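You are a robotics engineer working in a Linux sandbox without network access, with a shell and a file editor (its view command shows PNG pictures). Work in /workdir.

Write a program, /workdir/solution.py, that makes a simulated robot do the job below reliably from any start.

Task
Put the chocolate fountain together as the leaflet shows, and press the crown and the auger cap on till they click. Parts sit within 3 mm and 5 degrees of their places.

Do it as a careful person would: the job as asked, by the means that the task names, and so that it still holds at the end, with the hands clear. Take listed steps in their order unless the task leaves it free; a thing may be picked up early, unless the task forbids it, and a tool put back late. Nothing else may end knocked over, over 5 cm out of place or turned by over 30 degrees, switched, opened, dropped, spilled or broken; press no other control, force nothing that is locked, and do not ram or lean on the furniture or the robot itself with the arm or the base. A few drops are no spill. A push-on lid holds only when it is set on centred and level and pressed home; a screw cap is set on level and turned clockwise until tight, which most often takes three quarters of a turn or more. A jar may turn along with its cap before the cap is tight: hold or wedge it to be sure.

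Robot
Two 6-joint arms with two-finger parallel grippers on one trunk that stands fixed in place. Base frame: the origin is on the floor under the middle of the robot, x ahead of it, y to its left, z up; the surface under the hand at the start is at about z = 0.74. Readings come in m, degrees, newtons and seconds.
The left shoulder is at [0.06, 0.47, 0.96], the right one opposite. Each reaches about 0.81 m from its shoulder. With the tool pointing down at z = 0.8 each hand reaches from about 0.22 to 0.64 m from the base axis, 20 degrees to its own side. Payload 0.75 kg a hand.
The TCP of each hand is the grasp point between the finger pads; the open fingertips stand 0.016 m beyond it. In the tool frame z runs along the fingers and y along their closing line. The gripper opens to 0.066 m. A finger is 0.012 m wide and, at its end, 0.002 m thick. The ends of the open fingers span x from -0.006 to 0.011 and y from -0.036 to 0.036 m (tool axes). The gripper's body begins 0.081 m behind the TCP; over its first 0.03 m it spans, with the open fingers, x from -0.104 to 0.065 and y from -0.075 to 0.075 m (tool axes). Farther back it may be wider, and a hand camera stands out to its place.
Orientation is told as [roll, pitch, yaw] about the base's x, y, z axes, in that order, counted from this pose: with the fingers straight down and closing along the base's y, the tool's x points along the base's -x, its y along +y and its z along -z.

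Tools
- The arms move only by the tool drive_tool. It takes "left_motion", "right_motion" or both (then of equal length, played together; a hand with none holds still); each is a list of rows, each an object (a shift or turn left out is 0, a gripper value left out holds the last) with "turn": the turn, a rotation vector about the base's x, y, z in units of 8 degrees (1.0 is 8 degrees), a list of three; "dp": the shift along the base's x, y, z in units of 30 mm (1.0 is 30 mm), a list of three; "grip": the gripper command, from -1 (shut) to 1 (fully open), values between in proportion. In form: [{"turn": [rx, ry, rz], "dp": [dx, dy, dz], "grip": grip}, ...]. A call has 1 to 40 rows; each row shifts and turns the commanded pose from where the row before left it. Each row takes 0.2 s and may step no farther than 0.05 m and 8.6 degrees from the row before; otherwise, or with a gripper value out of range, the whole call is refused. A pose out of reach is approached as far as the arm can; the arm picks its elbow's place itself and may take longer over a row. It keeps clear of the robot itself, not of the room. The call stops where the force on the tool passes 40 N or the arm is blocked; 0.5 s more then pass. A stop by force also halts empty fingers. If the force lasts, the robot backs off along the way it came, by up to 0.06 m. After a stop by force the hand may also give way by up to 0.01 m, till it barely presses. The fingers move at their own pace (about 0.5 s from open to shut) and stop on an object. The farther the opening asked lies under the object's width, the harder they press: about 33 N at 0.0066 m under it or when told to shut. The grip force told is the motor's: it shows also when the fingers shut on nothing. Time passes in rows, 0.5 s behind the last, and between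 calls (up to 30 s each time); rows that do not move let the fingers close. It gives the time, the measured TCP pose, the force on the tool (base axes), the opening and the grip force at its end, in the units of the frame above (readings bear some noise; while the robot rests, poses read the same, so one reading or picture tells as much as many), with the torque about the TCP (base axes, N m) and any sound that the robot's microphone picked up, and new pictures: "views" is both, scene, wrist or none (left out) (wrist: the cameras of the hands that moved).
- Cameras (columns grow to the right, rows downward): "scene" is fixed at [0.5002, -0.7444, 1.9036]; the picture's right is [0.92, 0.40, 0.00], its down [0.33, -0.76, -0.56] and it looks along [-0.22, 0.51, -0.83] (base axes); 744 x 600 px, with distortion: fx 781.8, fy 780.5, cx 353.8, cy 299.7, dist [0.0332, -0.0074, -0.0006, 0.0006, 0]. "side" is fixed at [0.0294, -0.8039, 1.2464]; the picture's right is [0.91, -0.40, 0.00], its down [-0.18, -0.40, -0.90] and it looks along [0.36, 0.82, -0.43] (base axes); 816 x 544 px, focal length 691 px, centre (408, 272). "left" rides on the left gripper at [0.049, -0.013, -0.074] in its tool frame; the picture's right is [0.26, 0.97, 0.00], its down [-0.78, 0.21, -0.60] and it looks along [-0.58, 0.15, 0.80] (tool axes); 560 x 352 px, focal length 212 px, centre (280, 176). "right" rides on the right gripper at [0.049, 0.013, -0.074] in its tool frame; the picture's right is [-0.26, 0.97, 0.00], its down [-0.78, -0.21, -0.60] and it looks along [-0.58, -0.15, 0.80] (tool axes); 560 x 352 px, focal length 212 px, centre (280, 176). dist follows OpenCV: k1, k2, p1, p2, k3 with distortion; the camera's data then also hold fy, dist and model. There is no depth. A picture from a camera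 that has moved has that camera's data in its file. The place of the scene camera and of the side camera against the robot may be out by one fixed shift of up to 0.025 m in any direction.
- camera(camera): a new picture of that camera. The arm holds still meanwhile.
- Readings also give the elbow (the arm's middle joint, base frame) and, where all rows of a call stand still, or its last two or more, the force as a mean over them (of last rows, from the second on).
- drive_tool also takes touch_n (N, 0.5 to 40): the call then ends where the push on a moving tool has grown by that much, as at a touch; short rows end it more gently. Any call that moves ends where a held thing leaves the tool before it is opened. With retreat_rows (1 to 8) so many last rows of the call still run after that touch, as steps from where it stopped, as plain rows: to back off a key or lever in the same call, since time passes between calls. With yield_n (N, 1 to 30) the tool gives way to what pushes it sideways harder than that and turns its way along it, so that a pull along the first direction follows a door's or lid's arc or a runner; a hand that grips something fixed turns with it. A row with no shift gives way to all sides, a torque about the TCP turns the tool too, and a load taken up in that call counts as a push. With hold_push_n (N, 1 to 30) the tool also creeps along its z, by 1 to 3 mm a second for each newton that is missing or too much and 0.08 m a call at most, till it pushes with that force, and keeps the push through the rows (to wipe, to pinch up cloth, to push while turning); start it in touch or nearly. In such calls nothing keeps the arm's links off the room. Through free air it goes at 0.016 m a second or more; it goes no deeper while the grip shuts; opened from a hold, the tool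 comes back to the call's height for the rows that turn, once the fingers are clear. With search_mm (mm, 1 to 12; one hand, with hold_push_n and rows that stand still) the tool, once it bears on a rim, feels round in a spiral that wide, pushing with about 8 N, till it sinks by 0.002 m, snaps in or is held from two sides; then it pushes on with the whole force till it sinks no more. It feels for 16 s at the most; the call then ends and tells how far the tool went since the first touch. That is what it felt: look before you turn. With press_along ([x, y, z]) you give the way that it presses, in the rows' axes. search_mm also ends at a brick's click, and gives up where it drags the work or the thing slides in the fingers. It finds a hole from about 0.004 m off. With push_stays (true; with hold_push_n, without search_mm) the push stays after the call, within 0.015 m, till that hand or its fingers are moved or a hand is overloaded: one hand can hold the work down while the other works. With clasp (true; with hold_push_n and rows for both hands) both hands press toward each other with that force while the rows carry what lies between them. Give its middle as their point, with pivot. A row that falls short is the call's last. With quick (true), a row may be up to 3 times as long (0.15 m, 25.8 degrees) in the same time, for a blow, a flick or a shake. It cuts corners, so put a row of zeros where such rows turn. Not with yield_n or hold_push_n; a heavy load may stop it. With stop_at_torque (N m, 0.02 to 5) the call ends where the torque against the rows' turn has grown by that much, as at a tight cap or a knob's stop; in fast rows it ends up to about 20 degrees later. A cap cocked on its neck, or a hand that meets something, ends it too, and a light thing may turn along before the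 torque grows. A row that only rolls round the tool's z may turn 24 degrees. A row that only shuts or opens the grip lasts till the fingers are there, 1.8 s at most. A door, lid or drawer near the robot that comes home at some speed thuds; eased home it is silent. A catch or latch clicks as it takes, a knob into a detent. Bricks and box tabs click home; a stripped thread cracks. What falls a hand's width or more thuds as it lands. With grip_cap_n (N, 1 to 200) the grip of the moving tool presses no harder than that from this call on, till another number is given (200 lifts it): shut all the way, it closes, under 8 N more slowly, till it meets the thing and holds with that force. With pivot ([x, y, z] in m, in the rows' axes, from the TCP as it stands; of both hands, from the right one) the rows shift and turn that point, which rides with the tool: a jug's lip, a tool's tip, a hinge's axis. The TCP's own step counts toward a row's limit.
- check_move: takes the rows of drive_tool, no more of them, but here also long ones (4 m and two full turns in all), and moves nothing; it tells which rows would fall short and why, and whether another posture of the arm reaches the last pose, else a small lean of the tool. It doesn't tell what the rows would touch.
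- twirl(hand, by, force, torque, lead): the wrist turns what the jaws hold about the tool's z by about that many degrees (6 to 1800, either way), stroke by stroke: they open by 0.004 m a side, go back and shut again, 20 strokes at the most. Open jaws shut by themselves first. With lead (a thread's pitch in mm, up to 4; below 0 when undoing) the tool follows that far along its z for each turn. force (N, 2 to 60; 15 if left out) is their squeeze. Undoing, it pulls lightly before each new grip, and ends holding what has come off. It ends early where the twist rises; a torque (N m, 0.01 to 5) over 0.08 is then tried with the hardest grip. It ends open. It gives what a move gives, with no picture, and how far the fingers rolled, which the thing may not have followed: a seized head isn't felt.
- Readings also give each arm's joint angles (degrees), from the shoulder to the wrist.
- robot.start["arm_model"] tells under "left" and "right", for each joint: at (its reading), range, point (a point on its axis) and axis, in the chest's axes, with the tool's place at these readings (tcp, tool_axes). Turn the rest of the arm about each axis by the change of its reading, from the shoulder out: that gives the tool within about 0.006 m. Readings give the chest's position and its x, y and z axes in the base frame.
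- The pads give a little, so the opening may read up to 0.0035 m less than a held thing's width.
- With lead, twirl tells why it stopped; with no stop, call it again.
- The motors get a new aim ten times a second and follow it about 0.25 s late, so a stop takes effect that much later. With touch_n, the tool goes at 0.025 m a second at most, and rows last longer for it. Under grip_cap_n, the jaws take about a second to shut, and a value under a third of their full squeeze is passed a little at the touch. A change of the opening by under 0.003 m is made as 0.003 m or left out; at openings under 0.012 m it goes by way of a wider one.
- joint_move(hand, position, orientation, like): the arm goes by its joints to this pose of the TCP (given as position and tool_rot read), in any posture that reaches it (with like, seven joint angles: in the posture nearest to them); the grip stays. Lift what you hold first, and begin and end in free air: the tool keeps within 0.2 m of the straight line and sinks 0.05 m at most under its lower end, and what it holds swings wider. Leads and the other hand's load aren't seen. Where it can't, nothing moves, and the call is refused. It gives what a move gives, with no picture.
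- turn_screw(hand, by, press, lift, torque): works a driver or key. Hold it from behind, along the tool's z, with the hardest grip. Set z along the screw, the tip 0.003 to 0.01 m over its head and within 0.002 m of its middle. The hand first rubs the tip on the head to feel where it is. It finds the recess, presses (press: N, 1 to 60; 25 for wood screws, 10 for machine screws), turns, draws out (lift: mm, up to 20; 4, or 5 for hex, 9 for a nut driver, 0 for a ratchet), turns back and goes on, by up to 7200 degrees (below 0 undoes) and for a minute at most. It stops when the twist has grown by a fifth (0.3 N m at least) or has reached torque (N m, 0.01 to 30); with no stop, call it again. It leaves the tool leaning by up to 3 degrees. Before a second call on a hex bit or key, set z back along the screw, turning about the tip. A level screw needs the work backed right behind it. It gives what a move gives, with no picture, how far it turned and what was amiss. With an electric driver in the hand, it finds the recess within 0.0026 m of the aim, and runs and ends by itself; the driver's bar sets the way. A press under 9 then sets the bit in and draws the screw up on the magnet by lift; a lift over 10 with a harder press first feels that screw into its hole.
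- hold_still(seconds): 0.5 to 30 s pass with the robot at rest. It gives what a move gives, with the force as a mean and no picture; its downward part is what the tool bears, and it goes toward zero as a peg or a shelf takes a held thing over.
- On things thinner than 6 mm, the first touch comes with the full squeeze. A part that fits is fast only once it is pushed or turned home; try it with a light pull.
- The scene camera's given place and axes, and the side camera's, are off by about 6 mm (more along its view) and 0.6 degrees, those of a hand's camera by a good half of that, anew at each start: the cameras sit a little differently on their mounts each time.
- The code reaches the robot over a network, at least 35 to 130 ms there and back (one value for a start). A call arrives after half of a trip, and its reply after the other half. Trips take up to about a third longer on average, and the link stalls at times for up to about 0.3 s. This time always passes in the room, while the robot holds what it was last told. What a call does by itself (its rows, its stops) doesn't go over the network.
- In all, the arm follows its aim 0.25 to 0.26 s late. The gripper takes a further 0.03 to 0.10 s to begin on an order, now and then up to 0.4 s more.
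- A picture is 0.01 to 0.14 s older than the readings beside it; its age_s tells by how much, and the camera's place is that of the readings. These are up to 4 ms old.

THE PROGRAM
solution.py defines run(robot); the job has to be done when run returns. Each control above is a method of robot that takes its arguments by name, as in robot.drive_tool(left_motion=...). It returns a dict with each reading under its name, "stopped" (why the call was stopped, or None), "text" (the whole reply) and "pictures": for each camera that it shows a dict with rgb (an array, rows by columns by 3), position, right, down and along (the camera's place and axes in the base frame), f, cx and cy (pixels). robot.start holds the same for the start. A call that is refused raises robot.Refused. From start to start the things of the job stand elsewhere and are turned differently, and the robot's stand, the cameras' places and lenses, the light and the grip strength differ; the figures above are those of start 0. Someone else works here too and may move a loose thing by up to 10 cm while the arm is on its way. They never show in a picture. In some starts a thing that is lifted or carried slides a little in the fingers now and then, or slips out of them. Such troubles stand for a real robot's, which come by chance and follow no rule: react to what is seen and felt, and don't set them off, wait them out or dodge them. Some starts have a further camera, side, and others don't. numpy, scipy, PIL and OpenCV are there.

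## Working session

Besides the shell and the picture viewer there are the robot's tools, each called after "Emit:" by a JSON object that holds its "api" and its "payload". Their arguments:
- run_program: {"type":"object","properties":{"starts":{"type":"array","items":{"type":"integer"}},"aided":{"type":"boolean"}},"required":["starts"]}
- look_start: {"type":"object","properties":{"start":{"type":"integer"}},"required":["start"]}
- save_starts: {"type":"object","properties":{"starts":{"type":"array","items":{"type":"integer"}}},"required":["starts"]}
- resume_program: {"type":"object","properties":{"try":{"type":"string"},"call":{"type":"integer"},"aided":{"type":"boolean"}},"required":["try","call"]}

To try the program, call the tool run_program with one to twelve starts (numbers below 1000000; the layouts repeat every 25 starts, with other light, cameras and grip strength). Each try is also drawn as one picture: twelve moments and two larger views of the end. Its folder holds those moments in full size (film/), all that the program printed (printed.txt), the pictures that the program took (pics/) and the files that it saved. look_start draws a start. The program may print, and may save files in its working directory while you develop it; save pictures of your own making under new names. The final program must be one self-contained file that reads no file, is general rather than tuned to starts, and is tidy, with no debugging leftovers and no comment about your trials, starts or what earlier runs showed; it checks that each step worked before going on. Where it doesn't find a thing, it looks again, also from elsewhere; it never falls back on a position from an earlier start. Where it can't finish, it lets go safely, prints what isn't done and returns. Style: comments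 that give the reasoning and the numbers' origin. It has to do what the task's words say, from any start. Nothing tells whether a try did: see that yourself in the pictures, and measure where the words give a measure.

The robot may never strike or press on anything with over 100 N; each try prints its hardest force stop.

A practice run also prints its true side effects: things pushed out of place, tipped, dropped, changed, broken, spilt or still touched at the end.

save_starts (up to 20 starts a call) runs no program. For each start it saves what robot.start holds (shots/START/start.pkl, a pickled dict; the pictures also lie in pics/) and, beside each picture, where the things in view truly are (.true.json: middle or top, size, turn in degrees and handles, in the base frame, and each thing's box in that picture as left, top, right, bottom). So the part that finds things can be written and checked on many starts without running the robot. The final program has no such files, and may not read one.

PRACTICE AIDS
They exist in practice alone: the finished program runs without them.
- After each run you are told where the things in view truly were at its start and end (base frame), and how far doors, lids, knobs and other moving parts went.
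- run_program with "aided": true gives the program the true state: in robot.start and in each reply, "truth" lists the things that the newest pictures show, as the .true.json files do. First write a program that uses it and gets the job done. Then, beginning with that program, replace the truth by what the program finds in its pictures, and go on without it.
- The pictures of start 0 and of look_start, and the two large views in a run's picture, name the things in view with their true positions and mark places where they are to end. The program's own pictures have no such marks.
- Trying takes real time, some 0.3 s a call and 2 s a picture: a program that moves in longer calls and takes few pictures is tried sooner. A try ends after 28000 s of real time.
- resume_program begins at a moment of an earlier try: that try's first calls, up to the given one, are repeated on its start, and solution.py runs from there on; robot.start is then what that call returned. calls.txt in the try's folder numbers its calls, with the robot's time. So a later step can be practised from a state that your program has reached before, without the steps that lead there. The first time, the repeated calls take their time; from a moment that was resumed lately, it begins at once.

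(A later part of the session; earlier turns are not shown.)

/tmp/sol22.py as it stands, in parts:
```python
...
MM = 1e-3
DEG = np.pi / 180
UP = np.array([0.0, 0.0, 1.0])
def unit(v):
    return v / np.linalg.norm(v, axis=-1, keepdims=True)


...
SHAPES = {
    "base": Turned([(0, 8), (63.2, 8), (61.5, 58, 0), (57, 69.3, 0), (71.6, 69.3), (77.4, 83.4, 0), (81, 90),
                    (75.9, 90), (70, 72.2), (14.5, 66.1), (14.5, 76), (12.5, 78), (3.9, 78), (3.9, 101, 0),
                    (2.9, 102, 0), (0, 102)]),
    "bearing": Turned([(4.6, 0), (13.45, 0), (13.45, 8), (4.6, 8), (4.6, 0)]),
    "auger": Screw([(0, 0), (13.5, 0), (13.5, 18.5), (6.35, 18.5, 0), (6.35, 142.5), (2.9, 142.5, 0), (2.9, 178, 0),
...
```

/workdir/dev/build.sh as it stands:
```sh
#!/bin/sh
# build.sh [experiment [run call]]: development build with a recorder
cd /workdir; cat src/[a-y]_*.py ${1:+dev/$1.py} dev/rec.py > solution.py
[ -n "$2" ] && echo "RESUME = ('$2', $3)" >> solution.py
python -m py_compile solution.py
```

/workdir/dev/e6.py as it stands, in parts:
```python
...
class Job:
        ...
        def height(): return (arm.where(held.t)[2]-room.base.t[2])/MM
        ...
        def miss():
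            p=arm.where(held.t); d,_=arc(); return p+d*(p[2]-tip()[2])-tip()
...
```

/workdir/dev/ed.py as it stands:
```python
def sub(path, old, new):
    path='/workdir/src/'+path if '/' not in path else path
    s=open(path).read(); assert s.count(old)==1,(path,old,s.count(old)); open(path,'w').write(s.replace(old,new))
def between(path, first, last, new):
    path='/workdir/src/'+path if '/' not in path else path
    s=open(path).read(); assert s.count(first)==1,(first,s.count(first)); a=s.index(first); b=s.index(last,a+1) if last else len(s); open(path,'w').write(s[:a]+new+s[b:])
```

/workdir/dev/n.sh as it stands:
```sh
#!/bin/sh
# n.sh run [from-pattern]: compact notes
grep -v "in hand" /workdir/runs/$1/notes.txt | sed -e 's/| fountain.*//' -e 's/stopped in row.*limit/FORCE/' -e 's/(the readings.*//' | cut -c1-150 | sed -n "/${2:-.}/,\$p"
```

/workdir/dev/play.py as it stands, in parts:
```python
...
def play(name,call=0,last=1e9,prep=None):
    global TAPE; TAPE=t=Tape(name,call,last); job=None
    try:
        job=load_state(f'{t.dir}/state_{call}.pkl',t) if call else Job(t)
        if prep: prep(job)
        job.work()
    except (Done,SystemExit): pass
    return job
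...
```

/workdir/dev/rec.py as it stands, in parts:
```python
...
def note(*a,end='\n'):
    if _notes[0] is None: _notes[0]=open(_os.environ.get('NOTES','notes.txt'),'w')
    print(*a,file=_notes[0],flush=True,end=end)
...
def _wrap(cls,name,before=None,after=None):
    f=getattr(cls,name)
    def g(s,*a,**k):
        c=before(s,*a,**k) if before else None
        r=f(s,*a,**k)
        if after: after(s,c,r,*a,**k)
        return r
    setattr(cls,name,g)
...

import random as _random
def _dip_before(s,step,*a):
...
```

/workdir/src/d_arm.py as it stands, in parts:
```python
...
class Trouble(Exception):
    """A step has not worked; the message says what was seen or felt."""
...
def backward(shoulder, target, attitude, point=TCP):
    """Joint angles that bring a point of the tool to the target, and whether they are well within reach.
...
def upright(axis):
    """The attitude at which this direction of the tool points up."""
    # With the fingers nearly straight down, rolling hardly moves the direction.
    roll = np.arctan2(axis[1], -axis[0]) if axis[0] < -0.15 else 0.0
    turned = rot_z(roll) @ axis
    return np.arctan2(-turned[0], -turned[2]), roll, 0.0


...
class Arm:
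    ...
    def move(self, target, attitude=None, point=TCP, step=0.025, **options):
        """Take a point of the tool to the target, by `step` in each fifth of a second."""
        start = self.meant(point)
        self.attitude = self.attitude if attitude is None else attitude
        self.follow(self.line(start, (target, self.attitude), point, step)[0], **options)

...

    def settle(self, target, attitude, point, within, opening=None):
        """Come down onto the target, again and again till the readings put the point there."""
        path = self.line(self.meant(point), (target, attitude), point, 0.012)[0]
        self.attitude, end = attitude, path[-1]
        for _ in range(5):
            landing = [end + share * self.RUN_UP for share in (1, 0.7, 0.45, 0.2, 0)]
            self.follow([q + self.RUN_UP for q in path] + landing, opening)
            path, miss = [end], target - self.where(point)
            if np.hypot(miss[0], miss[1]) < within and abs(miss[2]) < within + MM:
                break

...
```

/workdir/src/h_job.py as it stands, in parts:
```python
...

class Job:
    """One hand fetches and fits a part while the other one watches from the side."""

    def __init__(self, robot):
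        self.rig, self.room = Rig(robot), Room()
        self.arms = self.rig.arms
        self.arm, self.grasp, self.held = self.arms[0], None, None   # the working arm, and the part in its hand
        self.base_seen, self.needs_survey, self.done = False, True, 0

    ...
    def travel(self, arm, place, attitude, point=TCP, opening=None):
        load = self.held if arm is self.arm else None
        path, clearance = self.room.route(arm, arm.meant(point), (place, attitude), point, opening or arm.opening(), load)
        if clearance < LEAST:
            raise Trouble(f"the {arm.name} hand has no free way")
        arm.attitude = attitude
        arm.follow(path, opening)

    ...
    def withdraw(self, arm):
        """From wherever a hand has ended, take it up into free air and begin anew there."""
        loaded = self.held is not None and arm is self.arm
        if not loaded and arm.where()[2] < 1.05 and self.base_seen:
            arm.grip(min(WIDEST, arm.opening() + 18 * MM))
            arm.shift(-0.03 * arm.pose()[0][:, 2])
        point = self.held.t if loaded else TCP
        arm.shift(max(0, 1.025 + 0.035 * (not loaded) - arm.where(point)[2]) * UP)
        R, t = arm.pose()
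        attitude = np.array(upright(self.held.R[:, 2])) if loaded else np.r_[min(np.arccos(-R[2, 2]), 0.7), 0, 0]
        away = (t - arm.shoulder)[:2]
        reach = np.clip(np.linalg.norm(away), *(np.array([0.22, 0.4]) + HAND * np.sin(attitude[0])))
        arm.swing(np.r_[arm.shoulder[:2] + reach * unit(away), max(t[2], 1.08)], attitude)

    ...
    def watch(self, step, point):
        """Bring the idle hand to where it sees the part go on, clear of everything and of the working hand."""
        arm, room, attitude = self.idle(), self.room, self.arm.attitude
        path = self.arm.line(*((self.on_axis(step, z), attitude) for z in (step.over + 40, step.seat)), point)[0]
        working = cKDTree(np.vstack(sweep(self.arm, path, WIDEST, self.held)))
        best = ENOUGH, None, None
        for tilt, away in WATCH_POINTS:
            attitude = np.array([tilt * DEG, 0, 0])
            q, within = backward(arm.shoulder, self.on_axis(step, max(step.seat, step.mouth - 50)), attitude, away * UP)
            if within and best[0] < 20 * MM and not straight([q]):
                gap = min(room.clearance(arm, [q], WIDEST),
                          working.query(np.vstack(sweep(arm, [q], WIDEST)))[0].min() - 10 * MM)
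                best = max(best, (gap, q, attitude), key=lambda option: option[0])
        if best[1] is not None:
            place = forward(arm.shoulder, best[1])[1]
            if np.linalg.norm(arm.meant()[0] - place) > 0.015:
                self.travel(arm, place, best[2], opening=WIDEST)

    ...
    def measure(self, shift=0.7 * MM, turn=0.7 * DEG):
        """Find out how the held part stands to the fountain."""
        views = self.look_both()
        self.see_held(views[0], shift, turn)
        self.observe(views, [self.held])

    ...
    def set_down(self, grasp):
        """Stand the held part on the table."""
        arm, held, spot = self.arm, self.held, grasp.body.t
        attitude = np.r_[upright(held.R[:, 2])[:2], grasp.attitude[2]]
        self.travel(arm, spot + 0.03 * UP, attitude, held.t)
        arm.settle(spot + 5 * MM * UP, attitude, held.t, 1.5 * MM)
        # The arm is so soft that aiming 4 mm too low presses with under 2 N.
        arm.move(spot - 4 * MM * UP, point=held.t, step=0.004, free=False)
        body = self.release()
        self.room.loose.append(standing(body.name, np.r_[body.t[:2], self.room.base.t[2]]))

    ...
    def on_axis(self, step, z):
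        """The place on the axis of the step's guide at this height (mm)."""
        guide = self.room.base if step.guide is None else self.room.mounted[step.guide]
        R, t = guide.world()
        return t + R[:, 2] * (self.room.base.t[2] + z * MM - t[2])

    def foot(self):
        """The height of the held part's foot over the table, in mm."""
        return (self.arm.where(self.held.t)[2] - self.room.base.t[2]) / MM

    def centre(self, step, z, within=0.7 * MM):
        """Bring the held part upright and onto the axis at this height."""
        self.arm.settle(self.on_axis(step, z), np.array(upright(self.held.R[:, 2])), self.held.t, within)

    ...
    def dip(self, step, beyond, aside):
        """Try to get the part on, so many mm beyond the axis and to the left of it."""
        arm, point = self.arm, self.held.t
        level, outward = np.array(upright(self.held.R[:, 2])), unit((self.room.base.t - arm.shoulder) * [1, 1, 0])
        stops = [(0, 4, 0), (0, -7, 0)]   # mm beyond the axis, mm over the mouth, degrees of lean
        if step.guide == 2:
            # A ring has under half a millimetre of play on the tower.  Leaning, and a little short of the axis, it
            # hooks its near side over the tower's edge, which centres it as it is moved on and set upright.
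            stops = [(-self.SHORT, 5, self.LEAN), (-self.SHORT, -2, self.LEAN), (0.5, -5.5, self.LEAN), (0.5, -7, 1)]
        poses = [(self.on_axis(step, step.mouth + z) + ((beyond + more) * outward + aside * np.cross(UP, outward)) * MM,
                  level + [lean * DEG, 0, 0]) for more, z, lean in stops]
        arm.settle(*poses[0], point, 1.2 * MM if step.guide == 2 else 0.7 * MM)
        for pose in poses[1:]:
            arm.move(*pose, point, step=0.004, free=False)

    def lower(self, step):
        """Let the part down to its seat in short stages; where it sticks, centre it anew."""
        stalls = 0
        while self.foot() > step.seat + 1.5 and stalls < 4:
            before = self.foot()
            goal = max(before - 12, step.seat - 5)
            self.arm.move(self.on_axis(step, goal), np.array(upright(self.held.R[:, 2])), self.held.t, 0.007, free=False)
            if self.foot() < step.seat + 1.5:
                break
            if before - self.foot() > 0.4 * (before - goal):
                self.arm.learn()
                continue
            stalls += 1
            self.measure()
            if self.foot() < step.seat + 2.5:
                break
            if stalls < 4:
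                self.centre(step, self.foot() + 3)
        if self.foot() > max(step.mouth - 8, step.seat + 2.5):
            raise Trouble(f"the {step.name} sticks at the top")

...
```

View /workdir/pics/m.png

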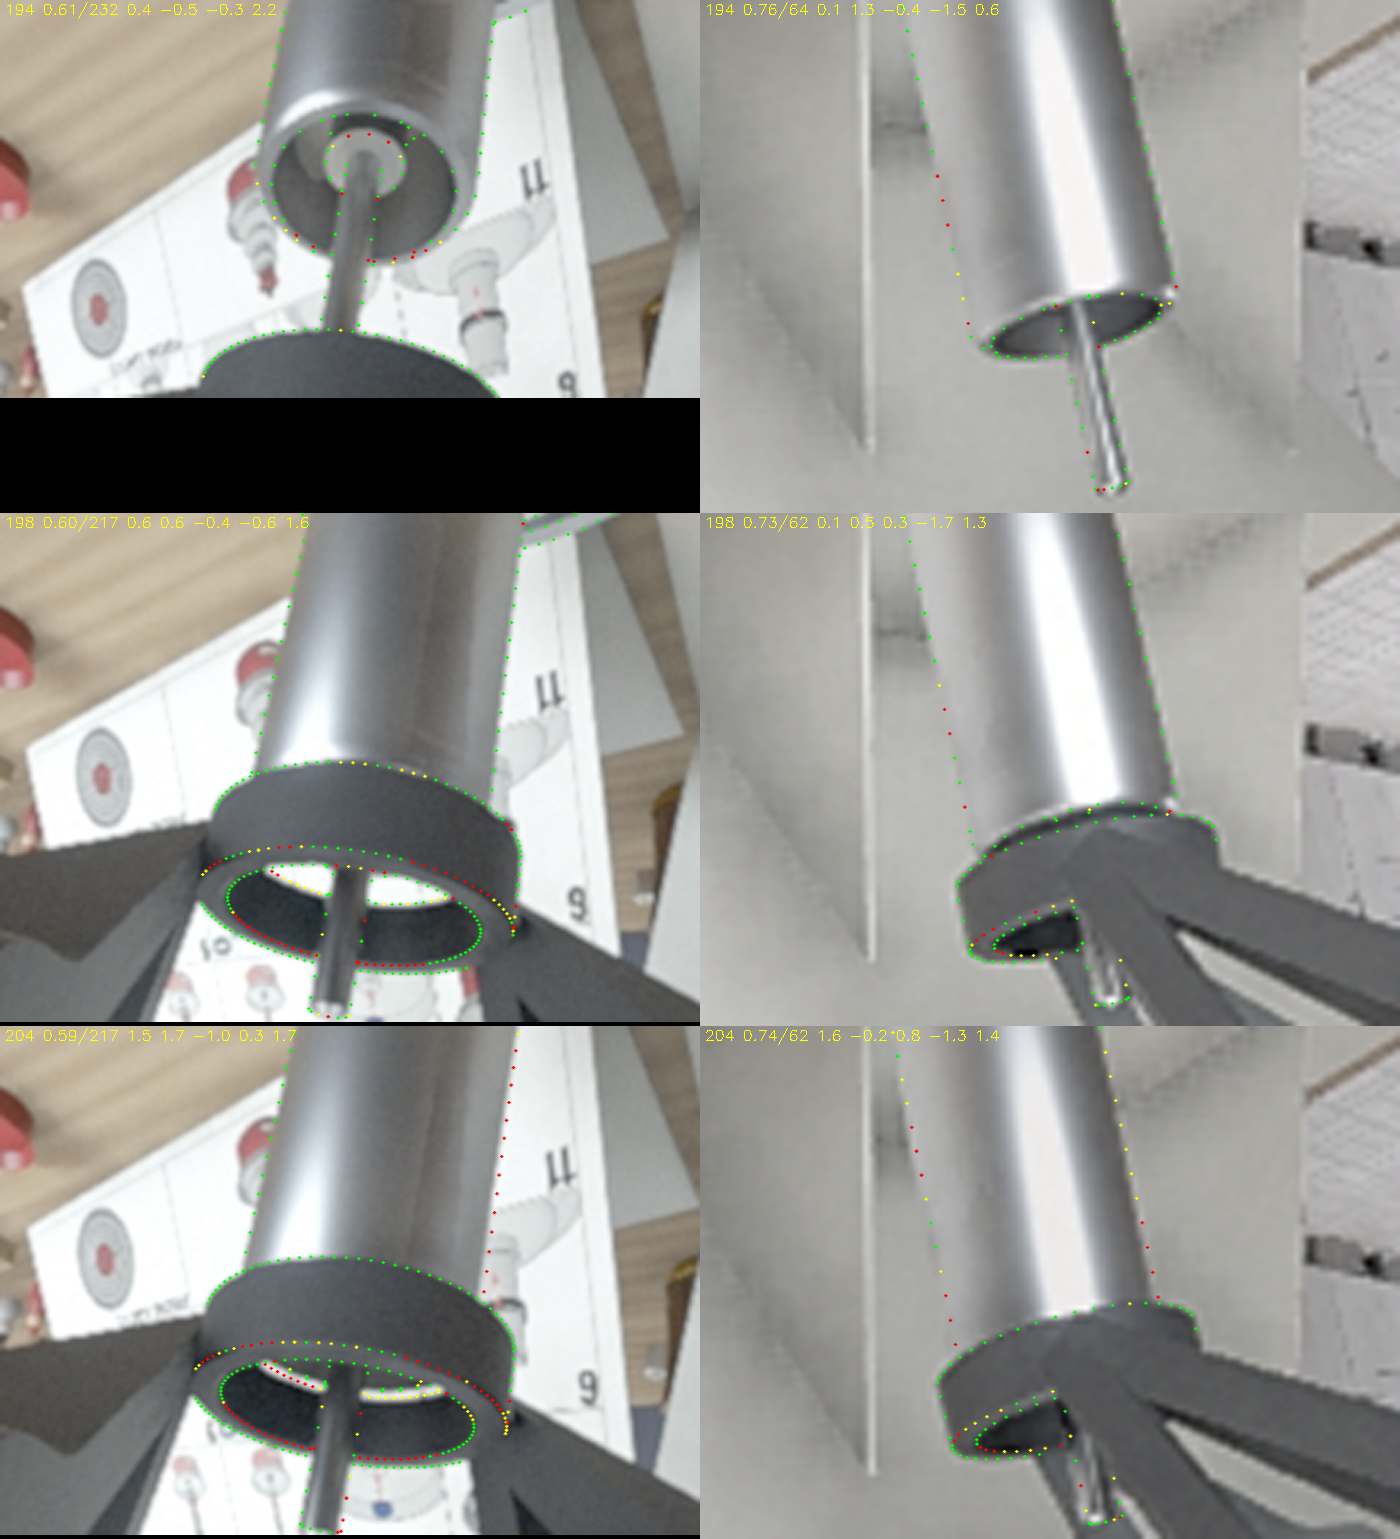

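```bash
cd /workdir && PYTHONPATH=dev python - <<'E'
from ed import *
sub('d_arm.py','''def settle(self, target, attitude, point, within, opening=None):
        """Come down onto the target, again and again till the readings put the point there."""''','''def settle(self, target, attitude, point, aside, above=2 * MM):
        """Come down onto the target, again and again till the readings put the point this near to it."""''')
sub('d_arm.py','''+ landing, opening)''','''+ landing)''')
sub('d_arm.py','''< within and abs(miss[2]) < within + MM:''','''< aside and abs(miss[2]) < above:''')
between('h_job.py','''    def centre(self''','''    def lower(''','''    def level(self):
        """The hand's attitude at which the held part is upright."""
        return np.array(upright(self.held.R[:, 2]))

    def centre(self, step, z, aside, above=3 * MM):
        """Bring the held part upright and onto the axis at this height."""
        self.arm.settle(self.on_axis(step, z), self.level(), self.held.t, aside, above)

    def thread(self, step):
        """Carry the part over its guide and get it on."""
        self.travel(self.arm, self.on_axis(step, step.over + 12), self.level(), self.held.t)
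        self.watch(step, self.held.t)
        self.measure(2 * MM, 2 * DEG)
        if step.over > step.mouth:
            self.centre(step, step.over + 5, 2 * MM)
        # Each move ends about a millimetre off, and the bores have no more play than that.  So the
        # part is tried a little (mm) beyond the axis, short of it and to either side, until it slips on.
        for beyond, left in ((0, 0), (0, 0), (1, 0), (-1, 0), (0, 0.8), (0, -0.8), (2, 0), (-2, 0)):
            self.centre(step, step.mouth + 6, 2.5 * MM)   # out of touch, for the guide gives way to a touch
            self.measure()
            (self.hook if step.guide == 2 else self.dip)(step, beyond, left)
            if self.foot() < step.mouth - 2.5:
                return
        raise Trouble(f"the {step.name} doesn't go on")

    def near_mouth(self, step, beyond, left, over):
        """The place so many mm from the mouth of the step's guide, as seen from the working arm."""
        outward = unit((self.room.base.t - self.arm.shoulder) * [1, 1, 0])
        return self.on_axis(step, step.mouth + over) + (beyond * outward + left * np.cross(UP, outward)) * MM

    def dip(self, step, beyond, left):
        """Lower the part a little; if it lands on the guide's end, the soft arm presses with no more than 3 N."""
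        self.arm.settle(self.near_mouth(step, beyond, left, 4), self.level(), self.held.t, 0.7 * MM)
        self.arm.move(self.near_mouth(step, beyond, left, -7), point=self.held.t, step=0.004, free=False)

    def hook(self, step, beyond, left):
        """Put a ring onto the tower, on which it has only 0.4 mm of play.

        The ring leans to the left and dips its low side past the tower's edge.
        Moved to the right, it takes the tower's top along in its hollow, as
        the tower stands loosely.  Set upright then, it is bound to be centred.
        """
        level = self.level()
        leaning = leant(level)
        # At a quarter of the height that the lean gives its high side, the ring reaches round without resting on top.
        over = SHAPES["tower"].rz[4, 0] / MM * np.sin(level[0]) * np.sin(level[1] - leaning[1]) / 4
        self.arm.settle(self.near_mouth(step, beyond, left + 4, over), leaning, self.held.t, 1.5 * MM, 0.9 * MM)
        for aside, z, share in ((-3, over, 1), (-3, -3.5, 0.2), (0, -7, 0)):
            self.arm.move(self.near_mouth(step, beyond, left + aside, z), level + share * (leaning - level),
                          self.held.t, step=0.003, free=False)

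''')
sub('h_job.py','''class Job:''','''def leant(attitude):
    """The attitude rolled so that what was upright in the hand leans 17 degrees to the left, or as far as it can."""
    return attitude - [0, np.arcsin(min(0.7, np.sin(17 * DEG) / np.sin(attitude[0]))), 0]


class Job:''')
sub('h_job.py','''        working = cKDTree(''','''        if step.guide == 2:
            path.append(backward(self.arm.shoulder, self.on_axis(step, step.mouth), leant(attitude), point)[0])
        working = cKDTree(''')
sub('h_job.py','''self.arm.move(self.on_axis(step, goal), np.array(upright(self.held.R[:, 2])), self.held.t, 0.007, free=False)''','''self.arm.move(self.on_axis(step, goal), self.level(), self.held.t, 0.007, free=False)''')
sub('h_job.py','''self.centre(step, self.foot() + 3)''','''self.centre(step, self.foot() + 3, 0.7 * MM, 2 * MM)''')
sub('h_job.py','''attitude = np.array(upright(self.held.R[:, 2])) if loaded''','''attitude = self.level() if loaded''')
sub('h_job.py','''attitude = np.r_[upright(held.R[:, 2])[:2], grasp.attitude[2]]''','''attitude = self.level() + [0, 0, grasp.attitude[2]]''')
s=open('/workdir/dev/rec.py').read()
s=s[:s.index('import random as _random')]+'''
for _n in ('dip','hook'): _wrap(Job,_n,None,lambda s,c,r,step,*a:note('  DIP',step.name,s.arm.name,np.round(a,1).tolist(),'%.1f'%(s.foot()-step.mouth)))
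'''
open('/workdir/dev/rec.py','w').write(s)
E
cat > dev/e9.py <<'E'

def _lower(self, step):
    rs = np.random.RandomState(1)
    for i in range(14):
        self.centre(step, step.mouth + 6, 2.5 * MM)
        self.measure()
        self.hook(step, *((0, 0) if i < 4 else rs.uniform(-2, 2, 2)))
    return
Job.lower = _lower
def _inspect(self, *a): raise SystemExit
Job.inspect = _inspect
E
sh dev/build.sh e9 022_start8 182
```

```text
(no output)
```

Emit:
{"api": "resume_program", "payload": {"try": "022_start8", "call": 182, "aided": true}}

```text
start 8: the program ran to its end; ended at 448 s after 120 calls; force stops 0; side effects: none; picture: runs/023_start8/film.png
truly, at the start (base frame, m): fountain base middle [0.435, 0.05, 0.791], turned -90.0 degrees; auger bearing middle [0.308, 0.082, 0.744], turned 163.0 degrees; fountain auger middle [0.414, 0.169, 0.829], turned -68.0 degrees; fountain tower middle [0.348, 0.42, 0.824], turned -10.0 degrees; large tier middle [0.459, -0.118, 0.755], turned -82.0 degrees; tier spacer middle [0.441, 0.288, 0.746], turned -103.0 degrees; medium tier middle [0.33, -0.23, 0.755], turned -90.0 degrees; tier spacer middle [0.3, -0.137, 0.746], turned 72.0 degrees; small tier middle [0.431, 0.415, 0.755], turned -4.0 degrees; fountain crown middle [0.493, -0.292, 0.751], turned 153.0 degrees; auger cap middle [0.336, -0.325, 0.75], turned 85.0 degrees; leaflet middle [0.626, 0.265, 0.873], turned 90.0 degrees; leaflet middle [0.655, -0.172, 0.873], turned -86.0 degrees; carousel post middle [0.514, -0.451, 0.819], turned -90.0 degrees
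truly, at the end (base frame, m): fountain base middle [0.435, 0.05, 0.791], turned -90.0 degrees; auger bearing middle [0.436, 0.05, 0.822], turned 167.0 degrees; fountain auger middle [0.435, 0.05, 0.915], turned -76.0 degrees; fountain tower middle [0.436, 0.05, 0.89], turned -96.0 degrees; large tier middle [0.436, 0.049, 0.861], turned -69.0 degrees; tier spacer middle [0.441, 0.288, 0.746], turned -103.0 degrees; medium tier middle [0.33, -0.23, 0.755], turned -90.0 degrees; tier spacer middle [0.436, 0.049, 0.882], turned 96.0 degrees; small tier middle [0.431, 0.415, 0.755], turned -4.0 degrees; fountain crown middle [0.493, -0.292, 0.751], turned 153.0 degrees; auger cap middle [0.336, -0.325, 0.75], turned 85.0 degrees; leaflet middle [0.626, 0.265, 0.873], turned 90.0 degrees; leaflet middle [0.655, -0.172, 0.873], turned -86.0 degrees
Traceback (most recent call last):
  File "solution.py", line 1816, in run
    r.first = RESUME[1]; load_state('/workdir/runs/%s/state_%d.pkl' % RESUME, r).work()
                         ~~~~~~~~~~~~~~~~~~~~~~~~~~~~~~~~~~~~~~~~~~~~~~~~~~~~~~~~~~~~^^
  File "solution.py", line 1748, in work
    self.advance()
    ~~~~~~~~~~~~^^
  File "solution.py", line 1843, in g
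    r=f(s,*a,**k)
  File "solution.py", line 1718, in advance
    self.inspect(step, self.release())
    ~~~~~~~~~~~~^^^^^^^^^^^^^^^^^^^^^^
  File "solution.py", line 1843, in g
    r=f(s,*a,**k)
  File "solution.py", line 1767, in _inspect
    def _inspect(self, *a): raise SystemExit
                            ^^^^^^^^^^^^^^^^
SystemExit
```

```bash
cd /workdir && sh dev/n.sh 023_start8 | head -130 | cut -c1-110
```

```text
== [call 182] t=272 spacer
  pick spacer left 8.5 [40.0, 0.0, 0.0] room 17.6 at [300.8, -135.5, 740.0]
  hover moved [-0.2, 1.3, -0.3] 0.75/190
    settle z 8 x2 [-0.2, -0.7, 0.8]
  see  [4.4, 4.0, 273.7] [-0.5, -1.0] true [5.0, 3.0, 274.0] tilt 2 0.60/234 0.76/63 
    settle z 269 x1 [-1.1, -0.9, -1.2]
    settle z 240 x1 [0.2, -0.1, -0.6]
  see  [0.1, 0.1, 239.2] [-0.1, -0.3] true [1.0, 0.0, 239.0] tilt 1 0.58/219 0.71/62 
    settle z 235 x1 [-0.7, -0.6, 0.4]
    down z 235 [2.0, 2.3, -0.9] F [-2.3, 1.9, 0.1]
    down z 231 [1.1, 1.3, -1.5] F [-0.9, 3.4, 0.3]
    down z 227 [1.1, 0.6, -0.3] F [0.0, -0.6, 3.5]
  DIP spacer left [0, 0] -7.3
    settle z 240 x1 [1.4, 0.7, -0.1]
  see  [1.6, 0.8, 239.8] [-0.1, -0.3] true [2.0, 0.0, 240.0] tilt 1 0.56/218 0.72/62 
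    settle z 235 x1 [-0.4, 0.2, -0.6]
    down z 235 [1.4, 2.0, -2.7] F [-0.6, 0.4, 1.2]
    down z 231 [1.5, 1.2, -0.3] F [-1.7, 2.0, 1.1]
    down z 227 [0.2, -0.1, -0.2] F [0.7, -0.5, 3.8]
  DIP spacer left [0, 0] -7.2
    settle z 240 x1 [-0.4, 0.2, -0.3]
  see  [-0.2, 0.5, 239.8] [0.0, 0.0] true [1.0, 0.0, 240.0] tilt 1 0.58/220 0.71/62 
    settle z 235 x1 [0.0, -0.3, 0.0]
    down z 235 [1.9, 1.6, -1.5] F [0.3, 1.3, 1.4]
    down z 231 [1.5, 0.8, -0.0] F [1.5, 0.4, 2.6]
    down z 227 [0.6, -0.0, -0.4] F [-1.1, 1.5, 1.1]
  DIP spacer left [0, 0] -7.4
    settle z 240 x1 [0.4, 0.7, -0.5]
  see  [0.3, 0.8, 239.7] [-0.2, 0.1] true [1.0, 0.0, 239.0] tilt 0 0.56/218 0.70/62 
    settle z 235 x1 [0.0, -0.9, 0.9]
    down z 235 [2.3, 1.6, -2.0] F [-2.0, 2.4, 0.2]
    down z 231 [2.0, 1.2, -1.1] F [1.7, -0.8, 2.2]
    down z 227 [0.7, 0.3, -1.7] F [-1.4, 0.0, 2.3]
  DIP spacer left [0, 0] -8.7
    settle z 240 x1 [0.9, 0.2, -0.3]
  see  [0.9, 0.5, 239.9] [0.0, -0.1] true [2.0, 0.0, 240.0] tilt 1 0.57/218 0.72/62 
    settle z 235 x1 [0.1, -0.4, 0.4]
    down z 235 [1.6, 0.8, -1.4] F [0.9, -0.6, 3.2]
    down z 231 [1.0, 0.7, -0.9] F [-0.3, 1.5, 1.8]
    down z 227 [0.1, 0.2, -1.3] F [-0.9, 0.8, 2.8]
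  DIP spacer left [0, 0] -8.3
    settle z 240 x1 [0.5, -0.4, -0.6]
  see  [0.4, -0.1, 239.4] [0.0, -0.1] true [1.0, -1.0, 239.0] tilt 1 0.57/218 0.71/62 
    settle z 235 x1 [-0.6, -0.3, 0.5]
    down z 235 [1.1, 1.2, -1.7] F [1.2, -0.6, 2.5]
    down z 231 [0.6, 0.9, -0.6] F [-0.8, 1.1, 0.8]
    down z 227 [0.1, -0.1, -0.2] F [-0.1, -0.8, 3.0]
  DIP spacer left [-0.3, 0.9] -7.2
    settle z 240 x1 [0.7, 0.4, -0.2]
  see  [0.7, 0.6, 239.8] [-0.4, -0.3] true [1.0, 0.0, 239.0] tilt 1 0.58/218 0.72/62 
    settle z 235 x1 [-0.0, -0.1, -0.0]
    down z 235 [1.4, 1.8, -0.7] F [-0.5, 1.5, 1.8]
    down z 231 [0.7, 0.6, -0.6] F [-0.9, 2.5, 1.4]
    down z 227 [0.2, 0.5, -1.3] F [-0.7, 0.6, 2.6]
  DIP spacer left [-2.0, -0.8] -8.3
    settle z 240 x1 [0.5, 0.8, -0.1]
  see  [0.8, 0.8, 240.0] [-0.1, -0.1] true [2.0, 0.0, 240.0] tilt 1 0.58/220 0.73/62 
    settle z 235 x1 [-0.1, -0.1, 0.0]
    down z 235 [2.3, 1.6, -1.6] F [-0.5, 0.6, 1.9]
    down z 231 [1.9, 1.4, -0.8] F [-0.6, 1.1, 2.2]
    down z 227 [1.5, 1.2, -0.1] F [0.3, -0.1, 2.3]
  DIP spacer left [-1.4, -1.6] -7.1
    settle z 240 x1 [-0.1, 0.2, -0.7]
  see  [0.0, 0.2, 239.3] [0.0, -0.1] true [1.0, 0.0, 239.0] tilt 1 0.55/218 0.73/62 
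    settle z 235 x1 [-0.1, -0.2, 0.2]
    down z 235 [1.9, 1.9, -0.8] F [-0.9, 1.0, 1.3]
    down z 231 [0.8, 0.3, -0.2] F [0.1, 1.7, 1.4]
    down z 227 [1.3, 0.7, -0.1] F [0.8, -0.4, 2.5]
  DIP spacer left [-1.3, -0.6] -7.1
    settle z 240 x1 [0.8, 0.3, -0.6]
  see  [0.5, 0.9, 239.4] [-0.0, -0.1] true [1.0, 0.0, 239.0] tilt 1 0.57/220 0.70/62 
    settle z 235 x1 [-0.1, -0.2, 0.6]
    down z 235 [1.5, 1.3, 0.1] F [-1.0, 1.4, 1.3]
    down z 231 [0.8, 0.7, -0.3] F [0.0, 1.0, 2.4]
    down z 227 [0.3, 0.2, 0.1] F [-0.5, -0.8, 1.9]
  DIP spacer left [-0.4, 0.2] -6.9
    settle z 240 x1 [0.4, 0.6, 0.0]
  see  [0.3, 0.8, 240.0] [-0.3, -0.3] true [1.0, 0.0, 240.0] tilt 1 0.59/218 0.72/62 
    settle z 235 x1 [0.3, -0.7, -0.1]
    down z 235 [1.1, 2.1, -3.1] F [-0.8, 2.0, 1.6]
    down z 231 [0.6, 1.3, -0.1] F [1.5, -0.1, 3.3]
    down z 227 [-0.9, 0.2, -1.6] F [0.3, -1.4, 2.6]
  DIP spacer left [-0.3, 0.7] -8.6
    settle z 240 x1 [-0.2, 0.3, -0.8]
  see  [-0.1, 0.5, 239.1] [-0.0, -0.3] true [0.0, 0.0, 239.0] tilt 1 0.57/218 0.69/62 
    settle z 235 x1 [-0.4, -0.5, 0.3]
    down z 235 [0.3, 1.4, -2.1] F [-2.9, 3.8, -0.1]
    down z 231 [2.7, 0.9, 2.9] F [-1.9, 2.6, 3.9]
    down z 227 [1.5, -1.3, 6.9] F [1.0, -1.6, 7.5]
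  DIP spacer left [-1.2, 1.5] -0.1
    settle z 240 x1 [1.2, 0.4, -0.3]
  see  [1.2, 0.6, 239.9] [0.3, -0.2] true [2.0, 0.0, 240.0] tilt 1 0.58/218 0.73/62 
    settle z 235 x1 [-0.2, -0.4, -0.4]
    down z 235 [2.6, 1.8, -1.5] F [-2.3, 2.6, 2.6]
    down z 231 [1.1, 0.9, 0.4] F [0.8, 0.1, 2.7]
    down z 227 [0.8, 0.5, 0.3] F [-0.7, -2.4, 2.9]
  DIP spacer left [-1.9, 0.7] -6.7
    settle z 240 x1 [0.1, 0.7, -0.1]
  see  [0.1, 0.6, 239.9] [0.1, -0.1] true [1.0, 0.0, 240.0] tilt 1 0.61/216 0.71/62 
    settle z 235 x1 [-0.5, -0.8, 0.1]
    down z 235 [1.4, 1.1, -0.8] F [1.2, -1.3, 2.9]
    down z 231 [1.0, 1.9, -0.1] F [-0.3, 0.4, 1.7]
    down z 227 [0.7, 0.6, 0.3] F [-0.1, -0.5, 1.5]
  DIP spacer left [-0.3, 0.2] -6.7
    settle z 240 x1 [0.6, 1.5, 0.6]
  see  [0.7, 1.4, 240.7] [-0.2, -0.1] true [2.0, 1.0, 240.0] tilt 1 0.60/216 0.72/62 
    settle z 235 x1 [0.8, -0.3, -0.4]
    down z 235 [1.2, 1.5, -3.2] F [1.9, -2.4, 2.3]
    down z 231 [1.2, 0.8, 0.2] F [0.8, 0.4, 3.3]
    down z 227 [1.1, 0.1, 1.1] F [1.1, -1.2, 3.0]
  DIP spacer left [-1.4, -1.2] -5.9
  released
```

```bash
cd /workdir && ls && ls src dev && wc -l src/*.py && cat dev/build.sh && ls runs | tail -5
```

```text
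__pycache__
dev
pics
runs
shots
solution.py
src
start0
truth.txt
dev:
aims.py
ba.py
build.sh
det1.py
e1.py
e2.py
e3.py
e4.py
e5.py
e6.py
e7.py
e8.py
e9.py
ed.py
err1.pkl
err1.py
err2.py
explib.py
fing0.py
fing1.py
fing2.py
fing3.py
fing4.py
geo.py
geo2.py
geo3.py
geo4.py
mont.py
n.sh
plan1.py
plan2.py
plan3.py
play.py
rec.py
src_old
stat.py
t1.py
t2.py
t3.py
t4.py
t5.py
t6.py
t7.py
t8.py
vis.py
z1.py
zoom.py

src:
a_head.py
b_fit.py
c_model.py
d_arm.py
e_see.py
f_room.py
g_plan.py
h_job.py
   40 src/a_head.py
  377 src/b_fit.py
   50 src/c_model.py
  353 src/d_arm.py
  206 src/e_see.py
  157 src/f_room.py
  142 src/g_plan.py
  432 src/h_job.py
 1757 total
#!/bin/sh
# build.sh [experiment [run call]]: development build with a recorder
cd /workdir; cat src/[a-y]_*.py ${1:+dev/$1.py} dev/rec.py > solution.py
[ -n "$2" ] && echo "RESUME = ('$2', $3)" >> solution.py
python -m py_compile solution.py
022_start0
022_start2
022_start3
022_start8
023_start8
```

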